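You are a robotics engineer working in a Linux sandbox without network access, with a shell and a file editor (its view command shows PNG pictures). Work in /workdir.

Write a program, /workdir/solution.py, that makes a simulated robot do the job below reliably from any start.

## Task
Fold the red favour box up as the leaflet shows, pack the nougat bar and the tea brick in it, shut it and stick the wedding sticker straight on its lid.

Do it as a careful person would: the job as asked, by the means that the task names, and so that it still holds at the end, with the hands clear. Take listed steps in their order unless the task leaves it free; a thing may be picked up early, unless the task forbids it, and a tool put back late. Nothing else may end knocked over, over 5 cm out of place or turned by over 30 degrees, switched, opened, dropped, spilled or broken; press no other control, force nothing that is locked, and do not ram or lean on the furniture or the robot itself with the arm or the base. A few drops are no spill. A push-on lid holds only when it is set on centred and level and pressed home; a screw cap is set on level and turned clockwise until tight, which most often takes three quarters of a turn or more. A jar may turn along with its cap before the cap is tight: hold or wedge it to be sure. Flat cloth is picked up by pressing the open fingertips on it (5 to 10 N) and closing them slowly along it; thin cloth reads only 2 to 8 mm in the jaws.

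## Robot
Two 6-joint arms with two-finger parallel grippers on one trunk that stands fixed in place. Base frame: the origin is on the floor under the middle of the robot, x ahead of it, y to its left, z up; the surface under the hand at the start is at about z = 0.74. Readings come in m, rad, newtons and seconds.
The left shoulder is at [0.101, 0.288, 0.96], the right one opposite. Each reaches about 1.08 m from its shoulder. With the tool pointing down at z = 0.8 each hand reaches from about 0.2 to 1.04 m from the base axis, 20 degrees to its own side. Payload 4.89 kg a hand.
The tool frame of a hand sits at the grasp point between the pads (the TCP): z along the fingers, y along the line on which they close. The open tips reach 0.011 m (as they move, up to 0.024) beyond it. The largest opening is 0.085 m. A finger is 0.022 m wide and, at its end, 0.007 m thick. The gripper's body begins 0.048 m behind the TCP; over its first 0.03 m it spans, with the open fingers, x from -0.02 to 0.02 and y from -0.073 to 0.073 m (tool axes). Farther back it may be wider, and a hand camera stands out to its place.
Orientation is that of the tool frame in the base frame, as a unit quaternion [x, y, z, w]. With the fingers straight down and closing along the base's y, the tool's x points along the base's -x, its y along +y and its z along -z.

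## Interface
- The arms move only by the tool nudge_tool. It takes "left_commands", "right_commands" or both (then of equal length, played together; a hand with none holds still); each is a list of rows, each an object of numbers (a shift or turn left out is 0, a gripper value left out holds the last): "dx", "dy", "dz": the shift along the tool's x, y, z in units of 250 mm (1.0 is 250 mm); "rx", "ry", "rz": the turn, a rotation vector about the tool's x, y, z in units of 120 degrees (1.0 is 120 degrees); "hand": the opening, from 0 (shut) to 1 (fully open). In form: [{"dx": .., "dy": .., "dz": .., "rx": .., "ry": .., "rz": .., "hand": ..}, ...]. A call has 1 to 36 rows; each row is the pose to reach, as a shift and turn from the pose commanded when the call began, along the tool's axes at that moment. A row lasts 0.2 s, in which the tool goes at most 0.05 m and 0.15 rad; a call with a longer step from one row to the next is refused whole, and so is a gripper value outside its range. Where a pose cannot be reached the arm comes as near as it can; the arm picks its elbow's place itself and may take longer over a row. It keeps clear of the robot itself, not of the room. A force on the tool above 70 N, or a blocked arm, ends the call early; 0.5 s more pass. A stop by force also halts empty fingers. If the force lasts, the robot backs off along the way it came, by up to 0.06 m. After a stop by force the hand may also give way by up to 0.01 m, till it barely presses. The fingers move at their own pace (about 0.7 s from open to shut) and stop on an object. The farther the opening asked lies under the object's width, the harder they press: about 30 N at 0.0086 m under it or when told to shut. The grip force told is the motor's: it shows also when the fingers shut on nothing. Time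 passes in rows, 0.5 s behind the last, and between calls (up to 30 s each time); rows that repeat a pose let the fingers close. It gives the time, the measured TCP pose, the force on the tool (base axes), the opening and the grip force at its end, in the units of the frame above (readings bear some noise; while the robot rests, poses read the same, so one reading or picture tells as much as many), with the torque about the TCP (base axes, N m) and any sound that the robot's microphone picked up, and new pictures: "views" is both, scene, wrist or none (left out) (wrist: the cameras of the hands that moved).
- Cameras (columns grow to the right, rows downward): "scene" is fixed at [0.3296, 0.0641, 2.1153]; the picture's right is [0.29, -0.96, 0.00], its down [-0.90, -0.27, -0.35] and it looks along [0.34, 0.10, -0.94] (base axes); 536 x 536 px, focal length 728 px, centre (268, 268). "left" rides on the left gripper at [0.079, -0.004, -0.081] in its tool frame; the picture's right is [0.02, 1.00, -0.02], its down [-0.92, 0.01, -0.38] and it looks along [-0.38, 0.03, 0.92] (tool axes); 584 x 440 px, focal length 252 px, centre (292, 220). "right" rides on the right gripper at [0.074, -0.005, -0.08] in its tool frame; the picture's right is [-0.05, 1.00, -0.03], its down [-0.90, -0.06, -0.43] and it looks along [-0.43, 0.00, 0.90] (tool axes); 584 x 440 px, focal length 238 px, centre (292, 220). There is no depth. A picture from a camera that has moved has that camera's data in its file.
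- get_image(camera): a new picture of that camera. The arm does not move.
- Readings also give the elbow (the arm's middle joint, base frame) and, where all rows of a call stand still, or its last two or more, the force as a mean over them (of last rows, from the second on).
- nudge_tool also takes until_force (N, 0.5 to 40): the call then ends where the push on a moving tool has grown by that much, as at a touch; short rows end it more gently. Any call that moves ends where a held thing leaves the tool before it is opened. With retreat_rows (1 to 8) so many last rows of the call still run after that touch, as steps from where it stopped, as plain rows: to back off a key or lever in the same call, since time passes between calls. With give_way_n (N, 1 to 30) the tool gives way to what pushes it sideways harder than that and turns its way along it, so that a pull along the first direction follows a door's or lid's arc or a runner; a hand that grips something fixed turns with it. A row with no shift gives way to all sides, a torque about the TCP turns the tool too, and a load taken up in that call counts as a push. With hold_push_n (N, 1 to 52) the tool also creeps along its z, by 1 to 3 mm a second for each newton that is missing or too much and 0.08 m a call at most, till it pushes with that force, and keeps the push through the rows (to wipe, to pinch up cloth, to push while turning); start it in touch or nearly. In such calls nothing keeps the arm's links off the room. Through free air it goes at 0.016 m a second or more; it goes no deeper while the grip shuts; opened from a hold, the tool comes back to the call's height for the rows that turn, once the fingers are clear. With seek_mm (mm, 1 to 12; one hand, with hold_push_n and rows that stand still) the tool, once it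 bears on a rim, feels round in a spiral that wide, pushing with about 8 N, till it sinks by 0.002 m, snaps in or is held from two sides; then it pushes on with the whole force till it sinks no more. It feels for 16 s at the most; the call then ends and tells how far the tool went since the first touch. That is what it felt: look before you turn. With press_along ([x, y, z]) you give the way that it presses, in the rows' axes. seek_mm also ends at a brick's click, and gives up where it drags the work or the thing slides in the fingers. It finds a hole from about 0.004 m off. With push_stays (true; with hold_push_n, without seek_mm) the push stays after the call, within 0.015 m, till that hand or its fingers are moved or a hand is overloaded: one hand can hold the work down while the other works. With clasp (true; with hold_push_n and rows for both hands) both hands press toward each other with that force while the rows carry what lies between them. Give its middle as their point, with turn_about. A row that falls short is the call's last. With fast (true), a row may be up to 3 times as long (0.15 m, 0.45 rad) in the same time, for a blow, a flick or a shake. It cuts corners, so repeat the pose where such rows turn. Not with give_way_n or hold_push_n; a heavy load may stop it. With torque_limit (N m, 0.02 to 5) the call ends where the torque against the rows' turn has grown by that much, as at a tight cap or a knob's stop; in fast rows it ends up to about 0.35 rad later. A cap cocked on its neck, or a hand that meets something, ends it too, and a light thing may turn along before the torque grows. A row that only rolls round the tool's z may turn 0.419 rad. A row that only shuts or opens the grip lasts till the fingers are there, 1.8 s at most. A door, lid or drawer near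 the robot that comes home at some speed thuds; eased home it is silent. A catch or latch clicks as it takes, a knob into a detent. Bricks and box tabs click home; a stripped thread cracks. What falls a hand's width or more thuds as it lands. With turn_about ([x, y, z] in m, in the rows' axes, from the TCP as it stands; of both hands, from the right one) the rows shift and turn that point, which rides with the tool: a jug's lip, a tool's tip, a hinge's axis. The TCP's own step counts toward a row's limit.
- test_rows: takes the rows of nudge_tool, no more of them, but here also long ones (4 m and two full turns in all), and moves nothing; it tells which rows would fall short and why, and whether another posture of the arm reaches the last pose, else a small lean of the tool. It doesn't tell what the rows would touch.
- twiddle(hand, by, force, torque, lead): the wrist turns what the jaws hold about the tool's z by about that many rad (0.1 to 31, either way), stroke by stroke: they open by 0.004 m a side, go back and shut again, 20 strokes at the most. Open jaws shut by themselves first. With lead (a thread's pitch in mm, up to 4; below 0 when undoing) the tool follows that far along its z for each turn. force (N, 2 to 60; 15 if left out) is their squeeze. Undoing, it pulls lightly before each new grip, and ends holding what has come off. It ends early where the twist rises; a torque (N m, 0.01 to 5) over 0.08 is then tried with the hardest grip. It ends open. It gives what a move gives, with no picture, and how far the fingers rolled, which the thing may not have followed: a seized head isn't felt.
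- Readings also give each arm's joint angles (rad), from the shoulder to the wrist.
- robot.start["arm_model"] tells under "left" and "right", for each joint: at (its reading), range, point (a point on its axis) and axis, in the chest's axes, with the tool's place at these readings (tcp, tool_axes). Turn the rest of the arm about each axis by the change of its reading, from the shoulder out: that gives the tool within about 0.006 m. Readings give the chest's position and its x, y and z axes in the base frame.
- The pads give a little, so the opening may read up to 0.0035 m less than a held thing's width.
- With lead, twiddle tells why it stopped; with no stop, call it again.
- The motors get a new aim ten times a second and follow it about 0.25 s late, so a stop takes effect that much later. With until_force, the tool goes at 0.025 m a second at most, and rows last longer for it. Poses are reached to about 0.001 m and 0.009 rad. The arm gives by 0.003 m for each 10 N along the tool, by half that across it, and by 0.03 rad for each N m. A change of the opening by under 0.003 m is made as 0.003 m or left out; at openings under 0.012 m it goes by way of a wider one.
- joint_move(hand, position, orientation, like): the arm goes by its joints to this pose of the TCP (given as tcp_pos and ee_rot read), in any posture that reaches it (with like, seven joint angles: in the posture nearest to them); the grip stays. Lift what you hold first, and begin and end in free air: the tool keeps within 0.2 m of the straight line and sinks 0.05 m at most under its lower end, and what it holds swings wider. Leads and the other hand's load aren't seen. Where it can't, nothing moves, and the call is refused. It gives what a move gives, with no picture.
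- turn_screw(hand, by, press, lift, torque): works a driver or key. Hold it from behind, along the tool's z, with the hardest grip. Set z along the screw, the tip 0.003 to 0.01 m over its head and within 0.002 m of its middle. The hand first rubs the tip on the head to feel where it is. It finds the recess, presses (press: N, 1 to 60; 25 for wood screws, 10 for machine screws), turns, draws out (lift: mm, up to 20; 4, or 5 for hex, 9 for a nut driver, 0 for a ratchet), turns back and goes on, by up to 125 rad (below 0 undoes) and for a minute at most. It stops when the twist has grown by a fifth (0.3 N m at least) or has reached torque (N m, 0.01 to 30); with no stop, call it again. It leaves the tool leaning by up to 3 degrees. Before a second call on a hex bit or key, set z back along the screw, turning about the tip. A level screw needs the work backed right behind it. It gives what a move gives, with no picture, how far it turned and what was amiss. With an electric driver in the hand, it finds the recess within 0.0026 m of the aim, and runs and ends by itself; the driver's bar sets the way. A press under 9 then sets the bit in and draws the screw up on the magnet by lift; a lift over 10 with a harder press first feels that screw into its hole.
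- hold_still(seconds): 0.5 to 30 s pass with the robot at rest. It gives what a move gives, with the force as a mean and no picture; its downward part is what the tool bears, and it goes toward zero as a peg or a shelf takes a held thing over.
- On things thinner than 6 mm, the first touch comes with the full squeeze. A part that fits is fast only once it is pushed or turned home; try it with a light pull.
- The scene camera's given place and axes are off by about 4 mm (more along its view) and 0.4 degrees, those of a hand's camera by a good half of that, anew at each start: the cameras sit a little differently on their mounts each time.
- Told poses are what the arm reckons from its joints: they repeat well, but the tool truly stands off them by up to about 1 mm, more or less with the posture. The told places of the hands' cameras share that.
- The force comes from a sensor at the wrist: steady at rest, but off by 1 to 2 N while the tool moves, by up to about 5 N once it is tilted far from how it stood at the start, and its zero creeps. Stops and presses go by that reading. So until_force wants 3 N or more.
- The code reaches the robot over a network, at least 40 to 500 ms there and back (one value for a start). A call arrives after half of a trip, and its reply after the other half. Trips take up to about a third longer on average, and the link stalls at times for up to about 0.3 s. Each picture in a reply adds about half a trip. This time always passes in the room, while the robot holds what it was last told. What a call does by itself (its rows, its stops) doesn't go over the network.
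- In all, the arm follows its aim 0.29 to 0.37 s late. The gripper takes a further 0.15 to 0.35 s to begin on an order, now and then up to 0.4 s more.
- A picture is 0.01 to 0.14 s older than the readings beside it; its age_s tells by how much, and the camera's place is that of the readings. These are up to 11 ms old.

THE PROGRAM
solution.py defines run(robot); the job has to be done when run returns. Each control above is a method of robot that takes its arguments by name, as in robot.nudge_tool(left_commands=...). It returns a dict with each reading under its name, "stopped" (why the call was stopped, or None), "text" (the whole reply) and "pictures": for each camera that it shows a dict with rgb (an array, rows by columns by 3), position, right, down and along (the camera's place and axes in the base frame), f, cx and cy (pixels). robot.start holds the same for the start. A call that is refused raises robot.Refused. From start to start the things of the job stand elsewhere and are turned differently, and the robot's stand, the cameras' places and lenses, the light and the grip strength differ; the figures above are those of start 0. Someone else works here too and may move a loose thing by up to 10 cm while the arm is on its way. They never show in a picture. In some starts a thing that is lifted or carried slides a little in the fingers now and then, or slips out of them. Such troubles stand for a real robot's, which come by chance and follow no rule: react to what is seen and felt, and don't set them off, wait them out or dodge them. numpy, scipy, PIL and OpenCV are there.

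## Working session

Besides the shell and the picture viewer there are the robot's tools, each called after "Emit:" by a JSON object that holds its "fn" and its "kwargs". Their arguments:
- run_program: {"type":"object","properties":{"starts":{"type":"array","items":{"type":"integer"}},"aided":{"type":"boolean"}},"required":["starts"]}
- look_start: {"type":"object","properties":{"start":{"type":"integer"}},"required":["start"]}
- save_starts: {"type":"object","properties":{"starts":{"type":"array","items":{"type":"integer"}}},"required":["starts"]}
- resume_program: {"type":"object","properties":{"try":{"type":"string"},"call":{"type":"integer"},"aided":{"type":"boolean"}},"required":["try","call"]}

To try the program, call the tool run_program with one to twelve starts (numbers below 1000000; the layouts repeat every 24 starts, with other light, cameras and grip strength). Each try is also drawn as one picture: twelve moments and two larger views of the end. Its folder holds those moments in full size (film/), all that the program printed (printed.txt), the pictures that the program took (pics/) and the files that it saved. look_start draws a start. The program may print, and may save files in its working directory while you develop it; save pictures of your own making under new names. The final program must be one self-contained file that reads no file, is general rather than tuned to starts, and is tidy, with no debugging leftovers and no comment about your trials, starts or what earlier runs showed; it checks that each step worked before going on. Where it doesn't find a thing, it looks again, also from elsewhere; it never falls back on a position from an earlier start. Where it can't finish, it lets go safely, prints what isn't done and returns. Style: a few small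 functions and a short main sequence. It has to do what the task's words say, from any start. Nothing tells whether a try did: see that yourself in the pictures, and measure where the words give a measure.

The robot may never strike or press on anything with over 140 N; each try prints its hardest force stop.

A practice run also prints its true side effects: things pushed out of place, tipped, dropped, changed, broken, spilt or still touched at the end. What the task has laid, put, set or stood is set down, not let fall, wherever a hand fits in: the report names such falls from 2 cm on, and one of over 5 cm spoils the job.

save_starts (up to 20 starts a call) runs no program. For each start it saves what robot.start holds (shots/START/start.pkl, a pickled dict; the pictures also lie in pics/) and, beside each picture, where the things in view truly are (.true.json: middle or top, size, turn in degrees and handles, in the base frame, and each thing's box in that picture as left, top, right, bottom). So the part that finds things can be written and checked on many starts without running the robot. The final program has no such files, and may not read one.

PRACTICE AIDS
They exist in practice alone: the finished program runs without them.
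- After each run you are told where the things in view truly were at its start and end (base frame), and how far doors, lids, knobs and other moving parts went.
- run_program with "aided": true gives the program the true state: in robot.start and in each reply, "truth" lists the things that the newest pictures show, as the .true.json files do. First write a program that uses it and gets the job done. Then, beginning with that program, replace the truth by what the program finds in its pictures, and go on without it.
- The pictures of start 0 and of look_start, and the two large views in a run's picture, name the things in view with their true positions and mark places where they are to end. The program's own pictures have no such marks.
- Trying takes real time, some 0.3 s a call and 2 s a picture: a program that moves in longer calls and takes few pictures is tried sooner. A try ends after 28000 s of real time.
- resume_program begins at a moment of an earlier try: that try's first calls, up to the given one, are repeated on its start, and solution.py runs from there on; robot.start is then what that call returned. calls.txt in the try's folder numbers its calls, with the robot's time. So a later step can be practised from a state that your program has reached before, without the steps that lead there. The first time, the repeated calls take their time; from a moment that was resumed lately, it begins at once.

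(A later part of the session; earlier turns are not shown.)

```bash
cd /workdir && ls && wc -l src/*.py dev/*.py && cat src/a_motion.py src/b_box.py
```

```text
__pycache__
ang.py
aud.sh
dev
last.sh
lg.sh
mk.sh
mkd.sh
mkt.sh
mont.py
off.sh
pics
runs
shots
solution.py
src
start0
tab.py
v
   210 src/a_motion.py
    82 src/b_box.py
   417 src/c_sight.py
   509 src/d_fold.py
   142 src/e_pack.py
    34 dev/boxf.py
    66 dev/col.py
    51 dev/dbg.py
    29 dev/e1.py
    26 dev/e2.py
    11 dev/e3.py
    28 dev/e4.py
    12 dev/e5.py
     9 dev/ears.py
   112 dev/f1.py
    77 dev/f2.py
    30 dev/f3.py
    63 dev/f4.py
    66 dev/f5.py
    63 dev/fake.py
    12 dev/k1.py
    24 dev/kin.py
    68 dev/lib0.py
     6 dev/main.py
   124 dev/spy.py
    31 dev/t.py
    19 dev/t2.py
    16 dev/tb.py
     8 dev/tl.py
    21 dev/tr.py
     5 dev/x.py
    22 dev/x1.py
  2393 total
"""Folds the red favour box, packs the two bars, shuts the lid and puts the sticker on.

Lengths are in mm and angles in degrees. The box frame has its origin on the table under the
middle of the box's floor, x toward the lid, y to the left. A side is +1 (left) or -1 (right).
"""
import re

import cv2
import numpy as np
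from scipy.spatial.transform import Rotation

X, Y, Z = np.eye(3)
LEFT, RIGHT = 1, -1
TOUCHED, LOST = 'as much as was asked', 'left the tool'
DOWN = np.diag([-1.0, 1.0, -1.0])


class Trouble(Exception):
    """A step did not work and cannot be put right."""


def check(worked, complaint):
    if not worked:
        raise Trouble(complaint)


def unit(v):
    return np.asarray(v, float) / np.linalg.norm(v)


def rot(axis, degrees):
    return Rotation.from_rotvec(unit(axis) * np.radians(degrees)).as_matrix()


def sin(degrees):
    return np.sin(np.radians(degrees))


def cos(degrees):
    return np.cos(np.radians(degrees))


def span(first, last, step):
    return np.linspace(first, last, int(np.ceil(abs(last - first) / step)) + 1)


def tool(spin=0, lean_x=0, lean_y=0):
    """Fingers down and closing along y, spun about the vertical, the wrist leant toward +x and +y."""
    return rot(Y, lean_x) @ rot(X, -lean_y) @ rot(Z, spin) @ DOWN


def tip_reach(gap):
    """How far the fingertips stand beyond the TCP at this opening."""
    return np.sqrt(57.5 ** 2 - (gap / 2 - 5.5) ** 2) - 33


class Frame:
    def __init__(self, origin=(0, 0, 0), yaw=0.0):
        self.origin, self.yaw = np.array(origin, float), yaw

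    @property
    def axes(self):
        return rot(Z, self.yaw)

    def world(self, point):
        return self.origin + np.asarray(point, float) @ self.axes.T

    def local(self, point):
        return (np.asarray(point, float) - self.origin) @ self.axes


WORLD = Frame()
STILL = (None,)


class Hand:
    """One arm. A waypoint is (point between the fingertips, tool axes, opening), in a frame."""

    def __init__(self, robot, side, readings):
        self.robot, self.side, self.readings = robot, side, readings
        self.name = 'left' if side == LEFT else 'right'
        self.gap, self.clicks = self.width, 0
        self.shoulder = np.add(readings['chest position'], robot.start['arm_model'][self.name]['point'][0]) * 1000

    def read(self, key):
        return np.array(self.readings[f'{self.name}_{key}'], float)

    @property
    def pose(self):
        return self.read('tcp_pos') * 1000, Rotation.from_quat(self.read('ee_rot')).as_matrix()

    @property
    def width(self):
        return float(self.read('gripper_width')) * 1000

    def tip(self, frame):
        place, axes = self.pose
        return frame.local(place + axes[:, 2] * tip_reach(self.gap))

    def axes(self, frame):
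        return frame.axes.T @ self.pose[1]

    def force(self, frame):
        return self.read('ft_force') @ frame.axes

    def parts(self):
        """The corners of blocks that hold the fingers, the hand's camera and its wrist, in the base frame."""
        def block(*slices):
            return tip + np.array([(x, y, -back) for back, xs, ys in slices for x in xs for y in ys]) @ axes.T

        tip, axes, half = self.tip(WORLD), self.axes(WORLD), self.width / 2
        for sign in (1, -1):
            slices = [(back, (-wide, wide), (sign * inner, sign * outer)) for back, wide, inner, outer in (
                (-3, 14, half - 3, half + 11), (36, 17, half - 3, half + 23), (52, 22, half - 6, half + 34), (85, 23, 0, 74))]
            yield from (block(*pair) for pair in zip(slices, slices[1:]))
        yield block((66, (-23, 23), (-40, 40)), (105, (-40, 40), (-45, 45)), (330, (-60, 60), (-60, 60)))

    def slack(self, frame, tip, axes):
        """How much farther the arm could stretch with its shut fingertips in this pose."""
        along = frame.axes @ axes[:, 2]
        wrist = frame.world(tip) - 266 * along - self.shoulder
        distance = np.hypot(*wrist[:2])
        bearing = np.arctan2(wrist[1], wrist[0]) + self.side * np.arcsin(134 / distance)
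        link = unit([-along[2], along[0] * np.cos(bearing) + along[1] * np.sin(bearing)])
        return 817 - np.linalg.norm([np.sqrt(distance ** 2 - 134 ** 2), wrist[2]] - 100 * link)

    def within_reach(self, frame, tip, axes):
        """These tool axes, with the wrist leant toward the shoulder as far as the reach needs."""
        about = np.cross(tip - frame.local(self.shoulder), Z)
        for lean in range(40):
            if self.slack(frame, tip, rot(about, lean) @ axes) > 10:
                return rot(about, lean) @ axes
        raise Trouble(f'the {self.name} hand cannot reach')

    def nudge(self, rows, **options):
        reply = self.robot.nudge_tool(**{self.name + '_commands': rows}, **options)
        self.readings.update(reply)
        self.clicks += ''.join(re.findall('heard:.*', reply['text'])).count('click')
        if 'out of reach' in reply['text']:
            raise Trouble(f'the {self.name} hand cannot reach')
        if reply['stopped'] and not any(words in reply['stopped'] for words in (TOUCHED, LOST)):
            raise Trouble(f"the {self.name} hand was {reply['stopped']}")
        return reply

    def plan(self, frame, waypoints, step, turn):
        """Cuts the way through the waypoints into TCP poses one row apart."""
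        tip, axes, gap = self.tip(frame), self.axes(frame), self.gap
        poses = []
        for waypoint in waypoints:
            to_tip, to_axes, to_gap = (old if new is None else new for old, new in
                                       zip((tip, axes, gap), (*waypoint, None, None)))
            shift, swing = np.subtract(to_tip, tip), Rotation.from_matrix(axes.T @ to_axes).as_rotvec()
            count = int(np.ceil(max(np.linalg.norm(shift) / step, np.degrees(np.linalg.norm(swing)) / turn, 1)))
            for part in np.arange(1, count + 1) / count:
                now = frame.axes @ axes @ Rotation.from_rotvec(swing * part).as_matrix()
                opening = gap + (to_gap - gap) * part
                poses.append((frame.world(tip + shift * part) - now[:, 2] * tip_reach(opening), now, opening))
            tip, axes, gap = np.array(to_tip, float), to_axes, to_gap
        return poses

    def row(self, start, place, axes, gap):
        change = [*(place - start[0]) @ start[1] / 250,
                  *Rotation.from_matrix(start[1].T @ axes).as_rotvec(degrees=True) / 120]
        row = dict(zip(('dx', 'dy', 'dz', 'rx', 'ry', 'rz'), map(float, change)))
        if gap != self.gap:
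            row['hand'], self.gap = float(np.clip(gap / 85, 0, 1)), gap
        return row

    def move(self, frame, *waypoints, step=40, turn=8, **options):
        """Goes through the waypoints; only a touch that was asked for ends the way early."""
        poses, start = self.plan(frame, waypoints, step, turn), self.pose
        while poses:
            batch = poses[:36]
            stopped = self.nudge([self.row(start, *pose) for pose in batch], **options)['stopped']
            if not stopped:
                poses, start = poses[36:], batch[-1]
            elif TOUCHED in stopped:
                return True
            else:
                poses, start = poses[int(re.search(r'row (\d+)', stopped)[1]) - 1:], self.pose
                self.gap = self.width
        return False

    def shift(self, frame, by, **options):
        return self.move(frame, (self.tip(frame) + by,), **options)

    def grip(self, gap):
        self.gap = gap
        self.nudge([{'hand': gap / 85}])
        return self.width

    def touch(self, frame, by, force=3):
        """Moves by at most this much; tells whether something was met."""
        return self.shift(frame, by, step=2.5, until_force=force)

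    def push(self, frame, along, force, *waypoints, **options):
        """Goes through the waypoints while it keeps up a push."""
        return self.move(frame, *waypoints, hold_push_n=force,
                         press_along=(unit(along) @ self.axes(frame)).tolist(), **options)

    def press(self, force, sideways=0 * Z):
        """Presses down, with just this share of the force to a side, until the hand is next moved."""
        self.push(WORLD, sideways - Z, force, *[STILL] * 5, push_stays=True)
        for _ in range(2):
            drag = self.force(WORLD) * [1, 1, 0] + force * sideways
            if np.linalg.norm(drag) > 3.5:
                self.push(WORLD, sideways - Z, force, (self.tip(WORLD) + .17 * drag,), STILL, STILL, push_stays=True)

    def wait(self, seconds):
        self.readings.update(self.robot.hold_still(seconds=seconds))


FRONT, BACK = -1, 1
SIDES = ENDS = (1, -1)
CARD = 3.0


class Box(Frame):
    """The carton: where it lies, its length, width and height, and how far each flap is folded."""

    def __init__(self, origin, yaw, size, folds=()):
        super().__init__(origin, yaw)
        self.L, self.W, self.H = size
        self.folds = dict(folds)

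    def placed(self, origin, yaw):
        return Box(origin, yaw, (self.L, self.W, self.H), self.folds)

    def flaps(self):
        """Each flap as it lies flat: name, parent, a point of its crease, outward, along, outline."""
        L, W, H = self.L, self.W, self.H

        def both(*half):
            return [*half, *[(out, -along) for out, along in half[::-1]]]

        wall, lid, tuck, ear, wing = L / 2 - 3, L / 2 - 10.4, L / 2 - 16, .45 * W, H - 9
        yield 'floor', None, -W / 2 * X, X, Y, both((0, L / 2), (W, L / 2))
        yield ('wall', FRONT), 'floor', -W / 2 * X, -X, Y, both((0, wall), (H, wall), (H, 11), (H - 8, 8), (H - 11, 2))
        yield ('wall', BACK), 'floor', W / 2 * X, X, Y, both((0, wall), (H + 1, wall))
        yield 'lid', ('wall', BACK), (W / 2 + H + 1) * X, X, Y, both((0, lid), (W - 3, lid))
        yield 'tuck', 'lid', (1.5 * W + H - 2) * X, X, Y, both((0, tuck), (H - 27, tuck), (H - 13, tuck - 6), (H - 7, tuck - 20))
        for side in SIDES:
            out = side * Y
            for end in ENDS:
                yield (('ear', end, side), ('wall', end), end * W / 2 * X + (L / 2 - 3.5) * out, out, end * X,
                       [(0, 3.5), (ear, 3.5), (ear, H - 17), (25, H - 3), (0, H - 3)])
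            yield ('outer', side), 'floor', L / 2 * out, out, X, both((0, W / 2 + 1), (H, W / 2 + 1))
            yield ('rim', side), ('outer', side), (L / 2 + H) * out, out, X, both((0, W / 2 - 3), (6.9, W / 2 - 3))
            yield ('inner', side), ('rim', side), (L / 2 + H + 6.9) * out, out, X, both((0, W / 2 - 3), (H - 2.5, W / 2 - 6))
            yield (('wing', side), 'lid', (W / 2 + H + 1) * X + lid * out, out, X,
                   np.array([(0, .01), (.26, .05), (.52, .165), (.75, .3), (.92, .43), (1, .57), (1, .72), (0, .88)]) * (wing, W - 3))

    def panels(self):
        """Each flap as it now stands: a point of its crease, its axes (outward, along, inner face), its outline."""
        moves, panels = {None: (np.eye(3), CARD / 2 * Z)}, {}
        for name, parent, crease, outward, along, outline in self.flaps():
            turn, shift = moves[parent]
            place, turn = turn @ crease + shift, turn @ rot(np.cross(outward, Z), self.folds.get(name, 0))
            moves[name] = turn, place - turn @ crease
            panels[name] = place, np.array([outward, along, Z]) @ turn.T, np.array(outline, float)
        return panels

    def faces(self):
        """The card's red faces and its bare cut edges, each as (corners, outward normal, whether it is red)."""
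        panels, faces = self.panels(), []
        places, lines = zip(*[(place, axes[1]) for place, axes, _ in panels.values()])
        for place, axes, outline in panels.values():
            ring, lift = place + outline @ axes[:2], axes[2] * CARD / 2
            faces += [(ring + lift, lift, True), (ring - lift, -lift, True)]
            on_crease = np.linalg.norm(np.cross(ring[:, None] - places, lines), axis=2) < 1
            after = np.roll(ring, -1, 0)
            normals = np.cross(after - ring, np.cross(ring, after).sum(0))
            for a, b, normal, crease in zip(ring, after, normals, (on_crease & np.roll(on_crease, -1, 0)).any(1)):
                faces.append((np.array([a + lift, b + lift, b - lift, a - lift]), normal, crease))
        return faces


class Block(Frame):
    """A bar or the sticker: a block round its origin."""

    def __init__(self, origin, yaw, size):
        super().__init__(origin, yaw)
        self.size = np.array(size, float)

    def faces(self):
        square = np.array([(1, 1, 1), (-1, 1, 1), (-1, -1, 1), (1, -1, 1)]) / 2
        return [(sign * np.roll(square, k, 1) * self.size, sign * np.roll(Z, k), True) for k in range(3) for sign in (1, -1)]

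    def outline(self):
        """Points all round its top, in the base frame."""
        top = self.faces()[0][0]
        return self.world(np.linspace(top, np.roll(top, 1, 0), 6, endpoint=False).reshape(-1, 3))
```

```bash
cd /workdir && cat src/c_sight.py
```

```text
RED = .55
BAR, BAR_ON_EDGE, STICKER, FEEDER = (140, 42, 20), (140, 20, 42), (76, 60, .4), (118, 120, 75)


class View:
    """A picture with its camera's place. The error of that place (a turn and a shift) is learnt from the blank."""

    def __init__(self, picture, error, hands=()):
        rgb = picture['rgb'].astype(np.float32)
        self.place, self.axes = np.array(picture['position']) * 1000, np.array([picture[k] for k in ('right', 'down', 'along')])
        self.f, self.centre, self.error = picture['f'], np.array([picture['cx'], picture['cy']]) - .5, error
        r, g, b = np.log(rgb + 8).transpose(2, 0, 1)
        self.colour = np.dstack([r - g, b - g, g / 4])
        self.redness, self.paint, self.light = r - g, rgb[..., 0] - 1.2 * rgb[..., 1], rgb[..., 1]
        self.hidden = np.zeros(g.shape, np.uint8)
        for part in (part for hand in hands for part in hand.parts()):
            part = part[self.depth(part) > 12]
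            if len(part) > 2:
                cv2.fillConvexPoly(self.hidden, cv2.convexHull(np.int32(self.pixels(part))), 1)

    def depth(self, points):
        return (points - self.place) @ self.axes[2]

    def pixels(self, points):
        a, b, c = np.radians(self.error[:3])
        seen = (points - self.place) @ (self.axes.T @ [[1, c, -b], [-c, 1, a], [b, -a, 1]]) + self.error[3:]
        return self.centre + self.f * seen[..., :2] / np.maximum(seen[..., 2:], 1)

    def rays(self, pixels):
        return (pixels - self.centre) / self.f @ self.axes[:2] + self.axes[2]

    def point(self, pixel, height):
        """The point at this height that shows at this pixel."""
        aim = np.array(pixel, float)
        for _ in range(3):
            ray = self.rays(aim)
            point = self.place + ray * (height - self.place[2]) / ray[2]
            aim += pixel - self.pixels(point)
        return point

    def from_above(self, image, frame, half, cell):
        """The image laid on the frame's plane: rows along x, columns along y."""
        x, y = np.meshgrid(*[np.arange(-(h // cell), h // cell + 1) * cell for h in half], indexing='ij')
        return sample(image, self.pixels(frame.world(np.dstack([x, y, 0 * x]))))

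    def shown(self, shape):
        """The shape's faces that are turned to the camera: index of the first corner, corners, normal, colour."""
        first, axes = 0, shape.axes
        for corners, normal, painted in shape.faces():
            corners, normal = shape.origin + corners @ axes.T, axes @ normal
            if (corners[0] - self.place) @ normal < 0 and self.depth(corners).min() > 12:
                yield first, corners, normal, painted
            first += len(corners)

    def edges(self, shape, step=5):
        """Points at which the shape's colour should end: two corners, the share between them, the way out."""
        faces, ends, shares, outs, at = list(self.shown(shape)), [], [], [], []
        for first, corners, _, _ in (face for face in faces if face[3]):
            ring = self.pixels(corners)
            turn = np.sign(cv2.contourArea(np.float32(ring), True))
            for i, j in zip(range(len(ring)), np.roll(range(len(ring)), -1)):
                run = ring[j] - ring[i]
                count = int(min(np.linalg.norm(corners[j] - corners[i]) / step, np.linalg.norm(run) / 2))
                for share in (np.arange(count) + .5) / max(count, 1):
                    ends.append((first + i, first + j))
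                    shares.append(share)
                    at.append(ring[i] + share * run)
                    outs.append(turn * unit([run[1], -run[0]]))
        ends, shares, outs, at = np.int32(ends).reshape(-1, 2), np.array(shares), np.reshape(outs, (-1, 2)), np.reshape(at, (-1, 2))
        if not len(at):
            return ends, shares, outs
        probes = np.stack([at - 1.5 * outs, at + 1.5 * outs])
        rays, nearest, colour = self.rays(probes), np.full(probes.shape[:2], np.inf), np.zeros(probes.shape[:2], bool)
        for _, corners, normal, painted in faces:
            depth = (corners[0] - self.place) @ normal / np.minimum(rays @ normal, -1e-9)
            hit = inside(probes, self.pixels(corners)) & (depth < nearest)
            nearest[hit], colour[hit] = depth[hit], painted
        keep = colour[0] & ~colour[1] & (sample(1 - self.hidden, probes, cv2.BORDER_CONSTANT) > 0).all(0)
        return ends[keep], shares[keep], outs[keep]

    def profiles(self, image, at, outs, reach):
        """The image across each edge point, from inside to outside, in half pixels."""
        across = at[:, None] + outs[:, None] * np.arange(-reach, reach + .25, .5)[:, None]
        return sum(sample(image, across + k * outs[:, None, ::-1] * [1, -1]) for k in (-1.5, 0, 1.5)) / 3


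def sample(image, pixels, border=cv2.BORDER_REPLICATE):
    return cv2.remap(image, np.float32(pixels), None, cv2.INTER_LINEAR, borderMode=border)


def inside(points, ring):
    (x, y), a, b = np.moveaxis(points[..., None, :], -1, 0), ring.T, np.roll(ring, 1, 0).T
    crossing = ((a[1] > y) != (b[1] > y)) & (x < a[0] + (y - a[1]) * (b[0] - a[0]) / (b[1] - a[1] + 1e-9))
    return crossing.sum(-1) % 2 == 1


def red_edge(profile):
    """How sharp the step out of red card is along a profile, and how surely it is one."""
    paint, redness = profile('paint'), profile('redness')
    return paint[:, 2:-6] - paint[:, 6:-2], np.clip((redness[:, :-8] - redness[:, 8:] - .1) / .3, 0, 1)


def white_edge(profile):
    light = profile('light')
    return light[:, 2:-6] - light[:, 6:-2], np.clip(np.log((light[:, :-8] + 8) / (light[:, 8:] + 8)) / .4 - .5, 0, 1)


def any_edge(profile):
    colour = profile('colour')
    sharp, broad = (np.linalg.norm(d, axis=2) for d in (colour[:, 2:-6] - colour[:, 6:-2], colour[:, :-8] - colour[:, 8:]))
    return sharp, np.clip((broad - .04) / .08, 0, 1)


def corners_of(shape):
    return shape.world(np.concatenate([face[0] for face in shape.faces()]))


def along_edges(corners, ends, shares):
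    return corners[ends[:, 0]] + (corners[ends[:, 1]] - corners[ends[:, 0]]) * shares[:, None]


def measure(view, shape, corners, kind, within):
    """Seeks each edge of the shape within so many mm; gives the points, where they show, and how surely."""
    ends, shares, outs = view.edges(shape)
    if not len(ends):
        return ends, shares, outs, shares, shares
    points = along_edges(corners, ends, shares)
    at, reach = view.pixels(points), np.clip(within * view.f / view.depth(points), 1.5, 40)
    most = np.ceil(reach.max())
    sharp, sure = kind(lambda name: view.profiles(getattr(view, name), at, outs, most + 2))
    offsets = np.arange(-most, most + .25, .5)
    strength = np.maximum(sharp, 0) * sure
    best = (np.sqrt(strength) * np.maximum(1 - (offsets / (reach[:, None] + .5)) ** 4, 0)).argmax(1)
    weights = strength ** 2 * (abs(offsets - offsets[best, None]) <= 1) + 1e-9
    found = (at * outs).sum(1) + (weights * offsets).sum(1) / weights.sum(1)
    return ends, shares, outs, found, sure[np.arange(len(best)), best]


def support(views, shape, kind, within=1.5):
    """How many of the shape's edge points show where they should, and how many should show."""
    corners = corners_of(shape)
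    sure = np.concatenate([measure(view, shape, corners, kind, within)[4] for view in views])
    return sure.sum(), len(sure)


def fit(views, shape, kind, unknowns, ranges=(12, 7, 4, 2.5)):
    """Moves the unknowns, each (holder, key, spread), till the shape's edges lie on those in the pictures."""
    def misses(corners):
        return np.concatenate([found - (view.pixels(along_edges(corners, ends, shares)) * outs).sum(1)
                               for view, (ends, shares, outs, found, _) in zip(views, seen)])

    spreads, moved = np.array([spread for _, _, spread in unknowns], float), np.zeros(len(unknowns))
    for within in ranges:
        corners = corners_of(shape)
        seen = [measure(view, shape, corners, kind, within) for view in views]
        miss, sure, slopes = misses(corners), np.concatenate([s[4] for s in seen]), []
        for holder, key, _ in unknowns:
            holder[key] += .01
            slopes.append((miss - misses(corners_of(shape))) / .01)
            holder[key] -= .01
        slopes, step = np.array(slopes), 0 * moved
        for scale in np.geomspace(within, .7, 10):
            weighted = slopes * sure / (1 + ((miss - step @ slopes) / scale) ** 2) ** 2 / 6
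            step = np.linalg.solve(weighted @ slopes.T + np.diag(spreads ** -2), weighted @ miss - moved / spreads ** 2)
        moved += step
        for (holder, key, _), change in zip(unknowns, step):
            holder[key] += change


def placing(shape, spread=10):
    return [(shape.origin, 0, spread), (shape.origin, 1, spread), (vars(shape), 'yaw', spread / 2)]


def seek_box(view, box):
    """A copy of the box, put where its shape covers the most red."""
    red = np.pad(np.float32((view.redness > RED) - .5) * (1 - view.hidden), 100)

    def match(yaw):
        shape = np.zeros_like(red)
        for _, corners, _, _ in view.shown(box.placed(box.origin, yaw)):
            cv2.fillPoly(shape, [np.int32(view.pixels(corners) + 100.5)], 1)
        x, y, w, h = cv2.boundingRect(np.uint8(shape))
        _, most, _, where = cv2.minMaxLoc(cv2.matchTemplate(red, shape[y:y + h, x:x + w], cv2.TM_CCORR))
        return most, yaw, np.subtract(where, (x, y))

    _, yaw, shift = max(map(match, box.yaw + np.arange(-40, 41, 5)))
    return box.placed(view.point(view.pixels(box.origin) + shift, box.origin[2]), yaw)


def settle(views, box, flaps, swing):
    """Fits the box's place and flaps to the views, and tells how well they then agree."""
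    def agreement(folds=()):
        box.folds.update(folds)
        seen, due = support(views, box, red_edge)
        return seen - .3 * due

    if swing:
        fit(views, box, red_edge, placing(box, 6), (10, 5))
        box.folds.update(max(({flaps[0]: angle} for angle in box.folds[flaps[0]] + span(-swing, swing, 4)), key=agreement))
    folds = [(box.folds, flap, 10 if flap in flaps else 1.5) for flap in box.folds]
    fit(views, box, red_edge, placing(box, 6) + folds, (4, 2.5) if swing else (12, 7, 4, 2.5))
    return agreement()


def find_blank(view, table):
    box = Box((750, 0, table), 0, (190, 113, 63))
    count, labels, stats, middles = cv2.connectedComponentsWithStats(np.uint8(cv2.blur(view.redness, (5, 5)) > RED))
    if count < 2:
        return None
    largest = 1 + stats[1:, cv2.CC_STAT_AREA].argmax()
    middle, best = view.point(middles[largest], table), (0,)
    shape = np.zeros((151, 151), np.float32)
    for corners, _, _ in box.faces():
        cv2.fillPoly(shape, [np.int32(corners[:, 1::-1] / 4 + 75.5)], 1)
    for yaw in range(-90, 90, 3):
        frame = Frame(middle, yaw)
        red = np.float32(view.from_above(view.redness, frame, (460, 460), 4) > RED)
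        _, most, _, (column, row) = cv2.minMaxLoc(cv2.matchTemplate(red, shape, cv2.TM_CCORR) / shape.sum())
        best = max(best, (most, yaw, frame.world([4 * row - 160, 4 * column - 160, 0])))
    if best[0] < .7:
        return None
    _, box.yaw, box.origin = best
    fit([view], box, red_edge, placing(box) + [(vars(box), key, 8) for key in 'LWH'], (20, 12, 7, 4))
    return box


def find_table_edge(view, box):
    """A frame on the table's front edge, x into the table."""
    def step(yaw):
        frame = Frame(box.origin, yaw)
        colour = view.from_above(view.colour, frame, (400, 480), 4)[:90]
        steps = np.median(np.linalg.norm(colour[4:] - colour[:-4], axis=2), axis=1)
        return steps.max(), yaw, frame.world((4 * steps.argmax() - 392) * X)

    strength, yaw, place = max(map(step, range(-45, 46)))
    return Frame(place, yaw) if strength > .08 else Frame(box.world(-box.W * .8 * X), box.yaw)


def bare_table(colour):
    """Marks the large smooth patches of the table's tint in a picture taken from above."""
    colour = cv2.GaussianBlur(colour, (0, 0), 1)
    smooth = np.linalg.norm(cv2.morphologyEx(colour, cv2.MORPH_GRADIENT, np.ones((3, 3))), axis=2) < .06
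    tint = np.median(colour[smooth & (colour[..., 2] >= np.median(colour[smooth, 2]))], axis=0)
    plain = smooth & (np.linalg.norm((colour - tint)[..., :2], axis=2) < .13)
    _, labels, stats, _ = cv2.connectedComponentsWithStats(np.uint8(plain), connectivity=4)
    return np.float32((stats[:, cv2.CC_STAT_AREA] > 150)[labels] & plain)


def bar_likeness(colour, long, wide):
    """How much each cell looks like the middle of a bar that lies along the columns, with bare table round it."""
    bare = np.maximum(bare_table(colour), cv2.blur(colour[..., 0], (3, 3)) > .7)
    covered, near, far = (cv2.boxFilter(bare, -1, (2 * (wide + k) + 1, 2 * (long + k) + 1), normalize=False) for k in (-1, 5, 8))
    free = (far - near) / (12 * (long + wide + 14))
    colour = np.dstack([colour, .15 * cv2.dilate(bare, np.ones((3, 3)))])
    side, end, whole = (cv2.blur(colour, window) for window in ((3, long), (2 * wide - 1, 3), (2 * wide - 1, long)))
    steps, fits = [], covered < .4 * long * wide
    for a in (1, -1):
        inner = np.roll(whole, a * long // 2, 0)
        fits &= (inner[..., 0] < .7) & (inner[..., 2] > 1)
        steps.append(np.linalg.norm(np.roll(end, a * (long - 2), 0) - np.roll(end, a * (long + 3), 0), axis=2))
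        for b in (1, -1):
            rim, outer = (np.roll(side, (a * long // 2, b * k), (0, 1)) for k in (wide - 2, wide + 3))
            steps.append(np.minimum(np.linalg.norm(rim - outer, axis=2), np.linalg.norm(inner - outer, axis=2)))
    return np.sqrt(np.min(steps, 0) * np.mean(steps, 0)) * fits * free ** 2


def seek_bars(view, middle, half, cell=3):
    """The bars about this point of the ground, the plainest first."""
    found = []
    for size, odds in ((BAR, 1), (BAR_ON_EDGE, .6)):
        for yaw in range(-150, 30, 5):
            frame = Frame(middle + size[2] * Z, yaw)
            score = odds * bar_likeness(view.from_above(view.colour, frame, (half, half), cell), *[round(k / 2 / cell) for k in size[:2]])
            while score.max() > .125:
                _, most, _, (column, row) = cv2.minMaxLoc(score)
                place = frame.world([cell * (row - half // cell), cell * (column - half // cell), -size[2] / 2])
                found.append((most, Block(place, yaw, size)))
                cv2.circle(score, (column, row), 12, 0, -1)
    bars = []
    for _, bar in sorted(found, key=lambda entry: -entry[0]):
        if all((abs(other.local(bar.origin))[:2] > (90, 35)).any() for other in bars):
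            bars.append(bar)
    return bars


def seek_sticker(view, middle, half):
    """The bright sticker on the dark top of its feeder, about this point of the table: (score, sticker)."""
    pattern = np.full((57, 53), .6, np.float32)
    pattern[13:52, 6:47], pattern[5:30, 16:37] = 0, 1

    def match(yaw):
        frame = Frame(middle + FEEDER[2] * Z, yaw)
        light = np.log(np.maximum(view.from_above(view.light, frame, (half, half), 3), 70))
        _, most, _, (column, row) = cv2.minMaxLoc(cv2.matchTemplate(light, pattern, cv2.TM_CCOEFF_NORMED))
        return most, Block(frame.world([3 * (row + 17 - half // 3), 3 * (column + 26 - half // 3), 0]), yaw, STICKER)

    return max(map(match, range(-90, 90, 5)), key=lambda entry: entry[0])


class Job:
    """The robot's hands, and what its cameras have found."""

    def __init__(self, robot):
        self.robot, readings = robot, dict(robot.start)
        self.hand = {side: Hand(robot, side, readings) for side in SIDES}
        self.errors = {camera: np.zeros(6) for camera in ('scene', 'left', 'right')}
        self.box = self.edge = None

    def view(self, camera):
        picture = self.robot.get_image(camera=camera)['pictures'][camera]
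        return View(picture, self.errors[camera], self.hand.values())

    def outlooks(self, side):
        """The scene as it shows now; then, with that hand elsewhere, the scene and what the hand sees."""
        yield self.view('scene')
        hand, back = self.hand[side], (self.hand[side].tip(WORLD), self.hand[side].axes(WORLD))
        for x, y in ((420, 480), (700, 480), (720, 250)):
            hand.move(WORLD, ((*back[0][:2], 1030),), ((x, side * y, 1030), tool(0, -15), 85), STILL)
            views = self.view('scene'), self.view(hand.name)
            hand.move(WORLD, ((*back[0][:2], 1030), back[1]), back)
            yield from views

    def find(self, what, side, seek):
        for view in self.outlooks(side):
            found = seek(view)
            if found:
                return found
        raise Trouble(f'{what} is not to be seen')

    def park(self):
        for side, hand in self.hand.items():
            hand.move(WORLD, ((400, side * 400, 960), tool(), 85))

    def examine(self, box):
        """Gives close views of the blank from both hands, and the table's height as felt through the card."""
        views = []
        for side, hand in self.hand.items():
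            for pose in (((0, side * 130, 150), tool(0, -10)), ((10, side * 90, 90), tool(-90 * side, -15))):
                hand.move(box, pose, STILL, STILL)
                views.append(self.view(hand.name))
            hand.move(box, ((-60, side * 200, 130), tool(0, -5)))
        hand = max(self.hand.values(), key=lambda hand: hand.slack(box, Z, tool()))
        hand.move(box, (70 * Z, tool(), 0), (25 * Z,))
        check(hand.touch(box, -45 * Z, 4), 'the table is not under the hand')
        hand.push(box, -Z, 4, *[STILL] * 4, push_stays=True)
        table = hand.tip(WORLD)[2] - CARD
        hand.move(box, (100 * Z,))
        return views, table

    def survey(self):
        """Finds the blank, and learns its size and the cameras' errors while it lies still."""
        def blank():
            self.park()
            return self.find('the box', LEFT, lambda view: find_blank(view, 740))

        box = blank()
        for _ in range(4):
            views, table = self.examine(box)
            before, box = box, blank()
            if np.linalg.norm(box.origin - before.origin) < 2 and abs(box.yaw - before.yaw) < .7:
                break
        scene = self.view('scene')
        box.origin = scene.point(scene.pixels(box.origin), table)
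        cameras = [(error, k, (.4, .4, .4, 4, 4, 8)[k] * (1 if name == 'scene' else .6))
                   for name, error in self.errors.items() for k in range(6)]
        unknowns = placing(box, 30) + [(vars(box), key, 8) for key in 'LWH'] + cameras
        fit([scene, *views], box, red_edge, unknowns, (30, 20, 12, 7, 4, 2.5))
        self.box, self.edge = box, find_table_edge(scene, box)

    def look(self, *flaps, swing=0):
        """Finds how the box now lies and how these flaps stand; the first may be off by up to swing."""
        views = [self.view(camera) for camera in self.errors]
        boxes = [self.box, seek_box(views[0], self.box)]
        if np.linalg.norm(boxes[1].origin - self.box.origin) < 6 and abs(boxes[1].yaw - self.box.yaw) < 6:
            del boxes[1]
        vars(self.box).update(vars(max(boxes, key=lambda box: settle(views, box, flaps, swing))))

    def angle(self, flap, about, swing=35):
        self.box.folds[flap] = about
        self.look(flap, swing=swing)
        return self.box.folds[flap]

    def loose_bars(self, count):
        """So many bars on the table, the pink one first."""
        def seek(view):
            bars = [bar for bar in seek_bars(view, self.edge.world([250, 200, 0]), 540)
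                    if 0 < self.edge.local(bar.origin)[0] < 500 and not self.in_box(bar)][:count]
            return len(bars) == count and sorted(bars, key=lambda bar: -view.from_above(view.redness, bar, (50, 9), 3).mean())

        return self.find('a bar', LEFT, seek)

    def in_box(self, bar):
        return (abs(self.box.local(bar.origin))[:2] < (self.box.W / 2, self.box.L / 2)).all()

    def bars_near(self, middle):
        """The bars that the left hand sees from close by, about this point of the ground."""
        view = self.view('left')
        bars = seek_bars(view, middle, 180)
        for bar in bars:
            fit([view], bar, any_edge, placing(bar), (6, 4, 2.5))
        return bars

    def sticker(self):
        def seek(view):
            score, sticker = seek_sticker(view, self.edge.world([250, -250, 0]), 480)
            return score > .55 and sticker

        return self.find('the sticker', RIGHT, seek)

    def sticker_near(self, sticker):
        view = self.view('right')
        score, near = seek_sticker(view, sticker.origin - FEEDER[2] * Z, 160)
        if score > .5:
            fit([view], near, white_edge, placing(near), (8, 4, 2))
            return near
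```

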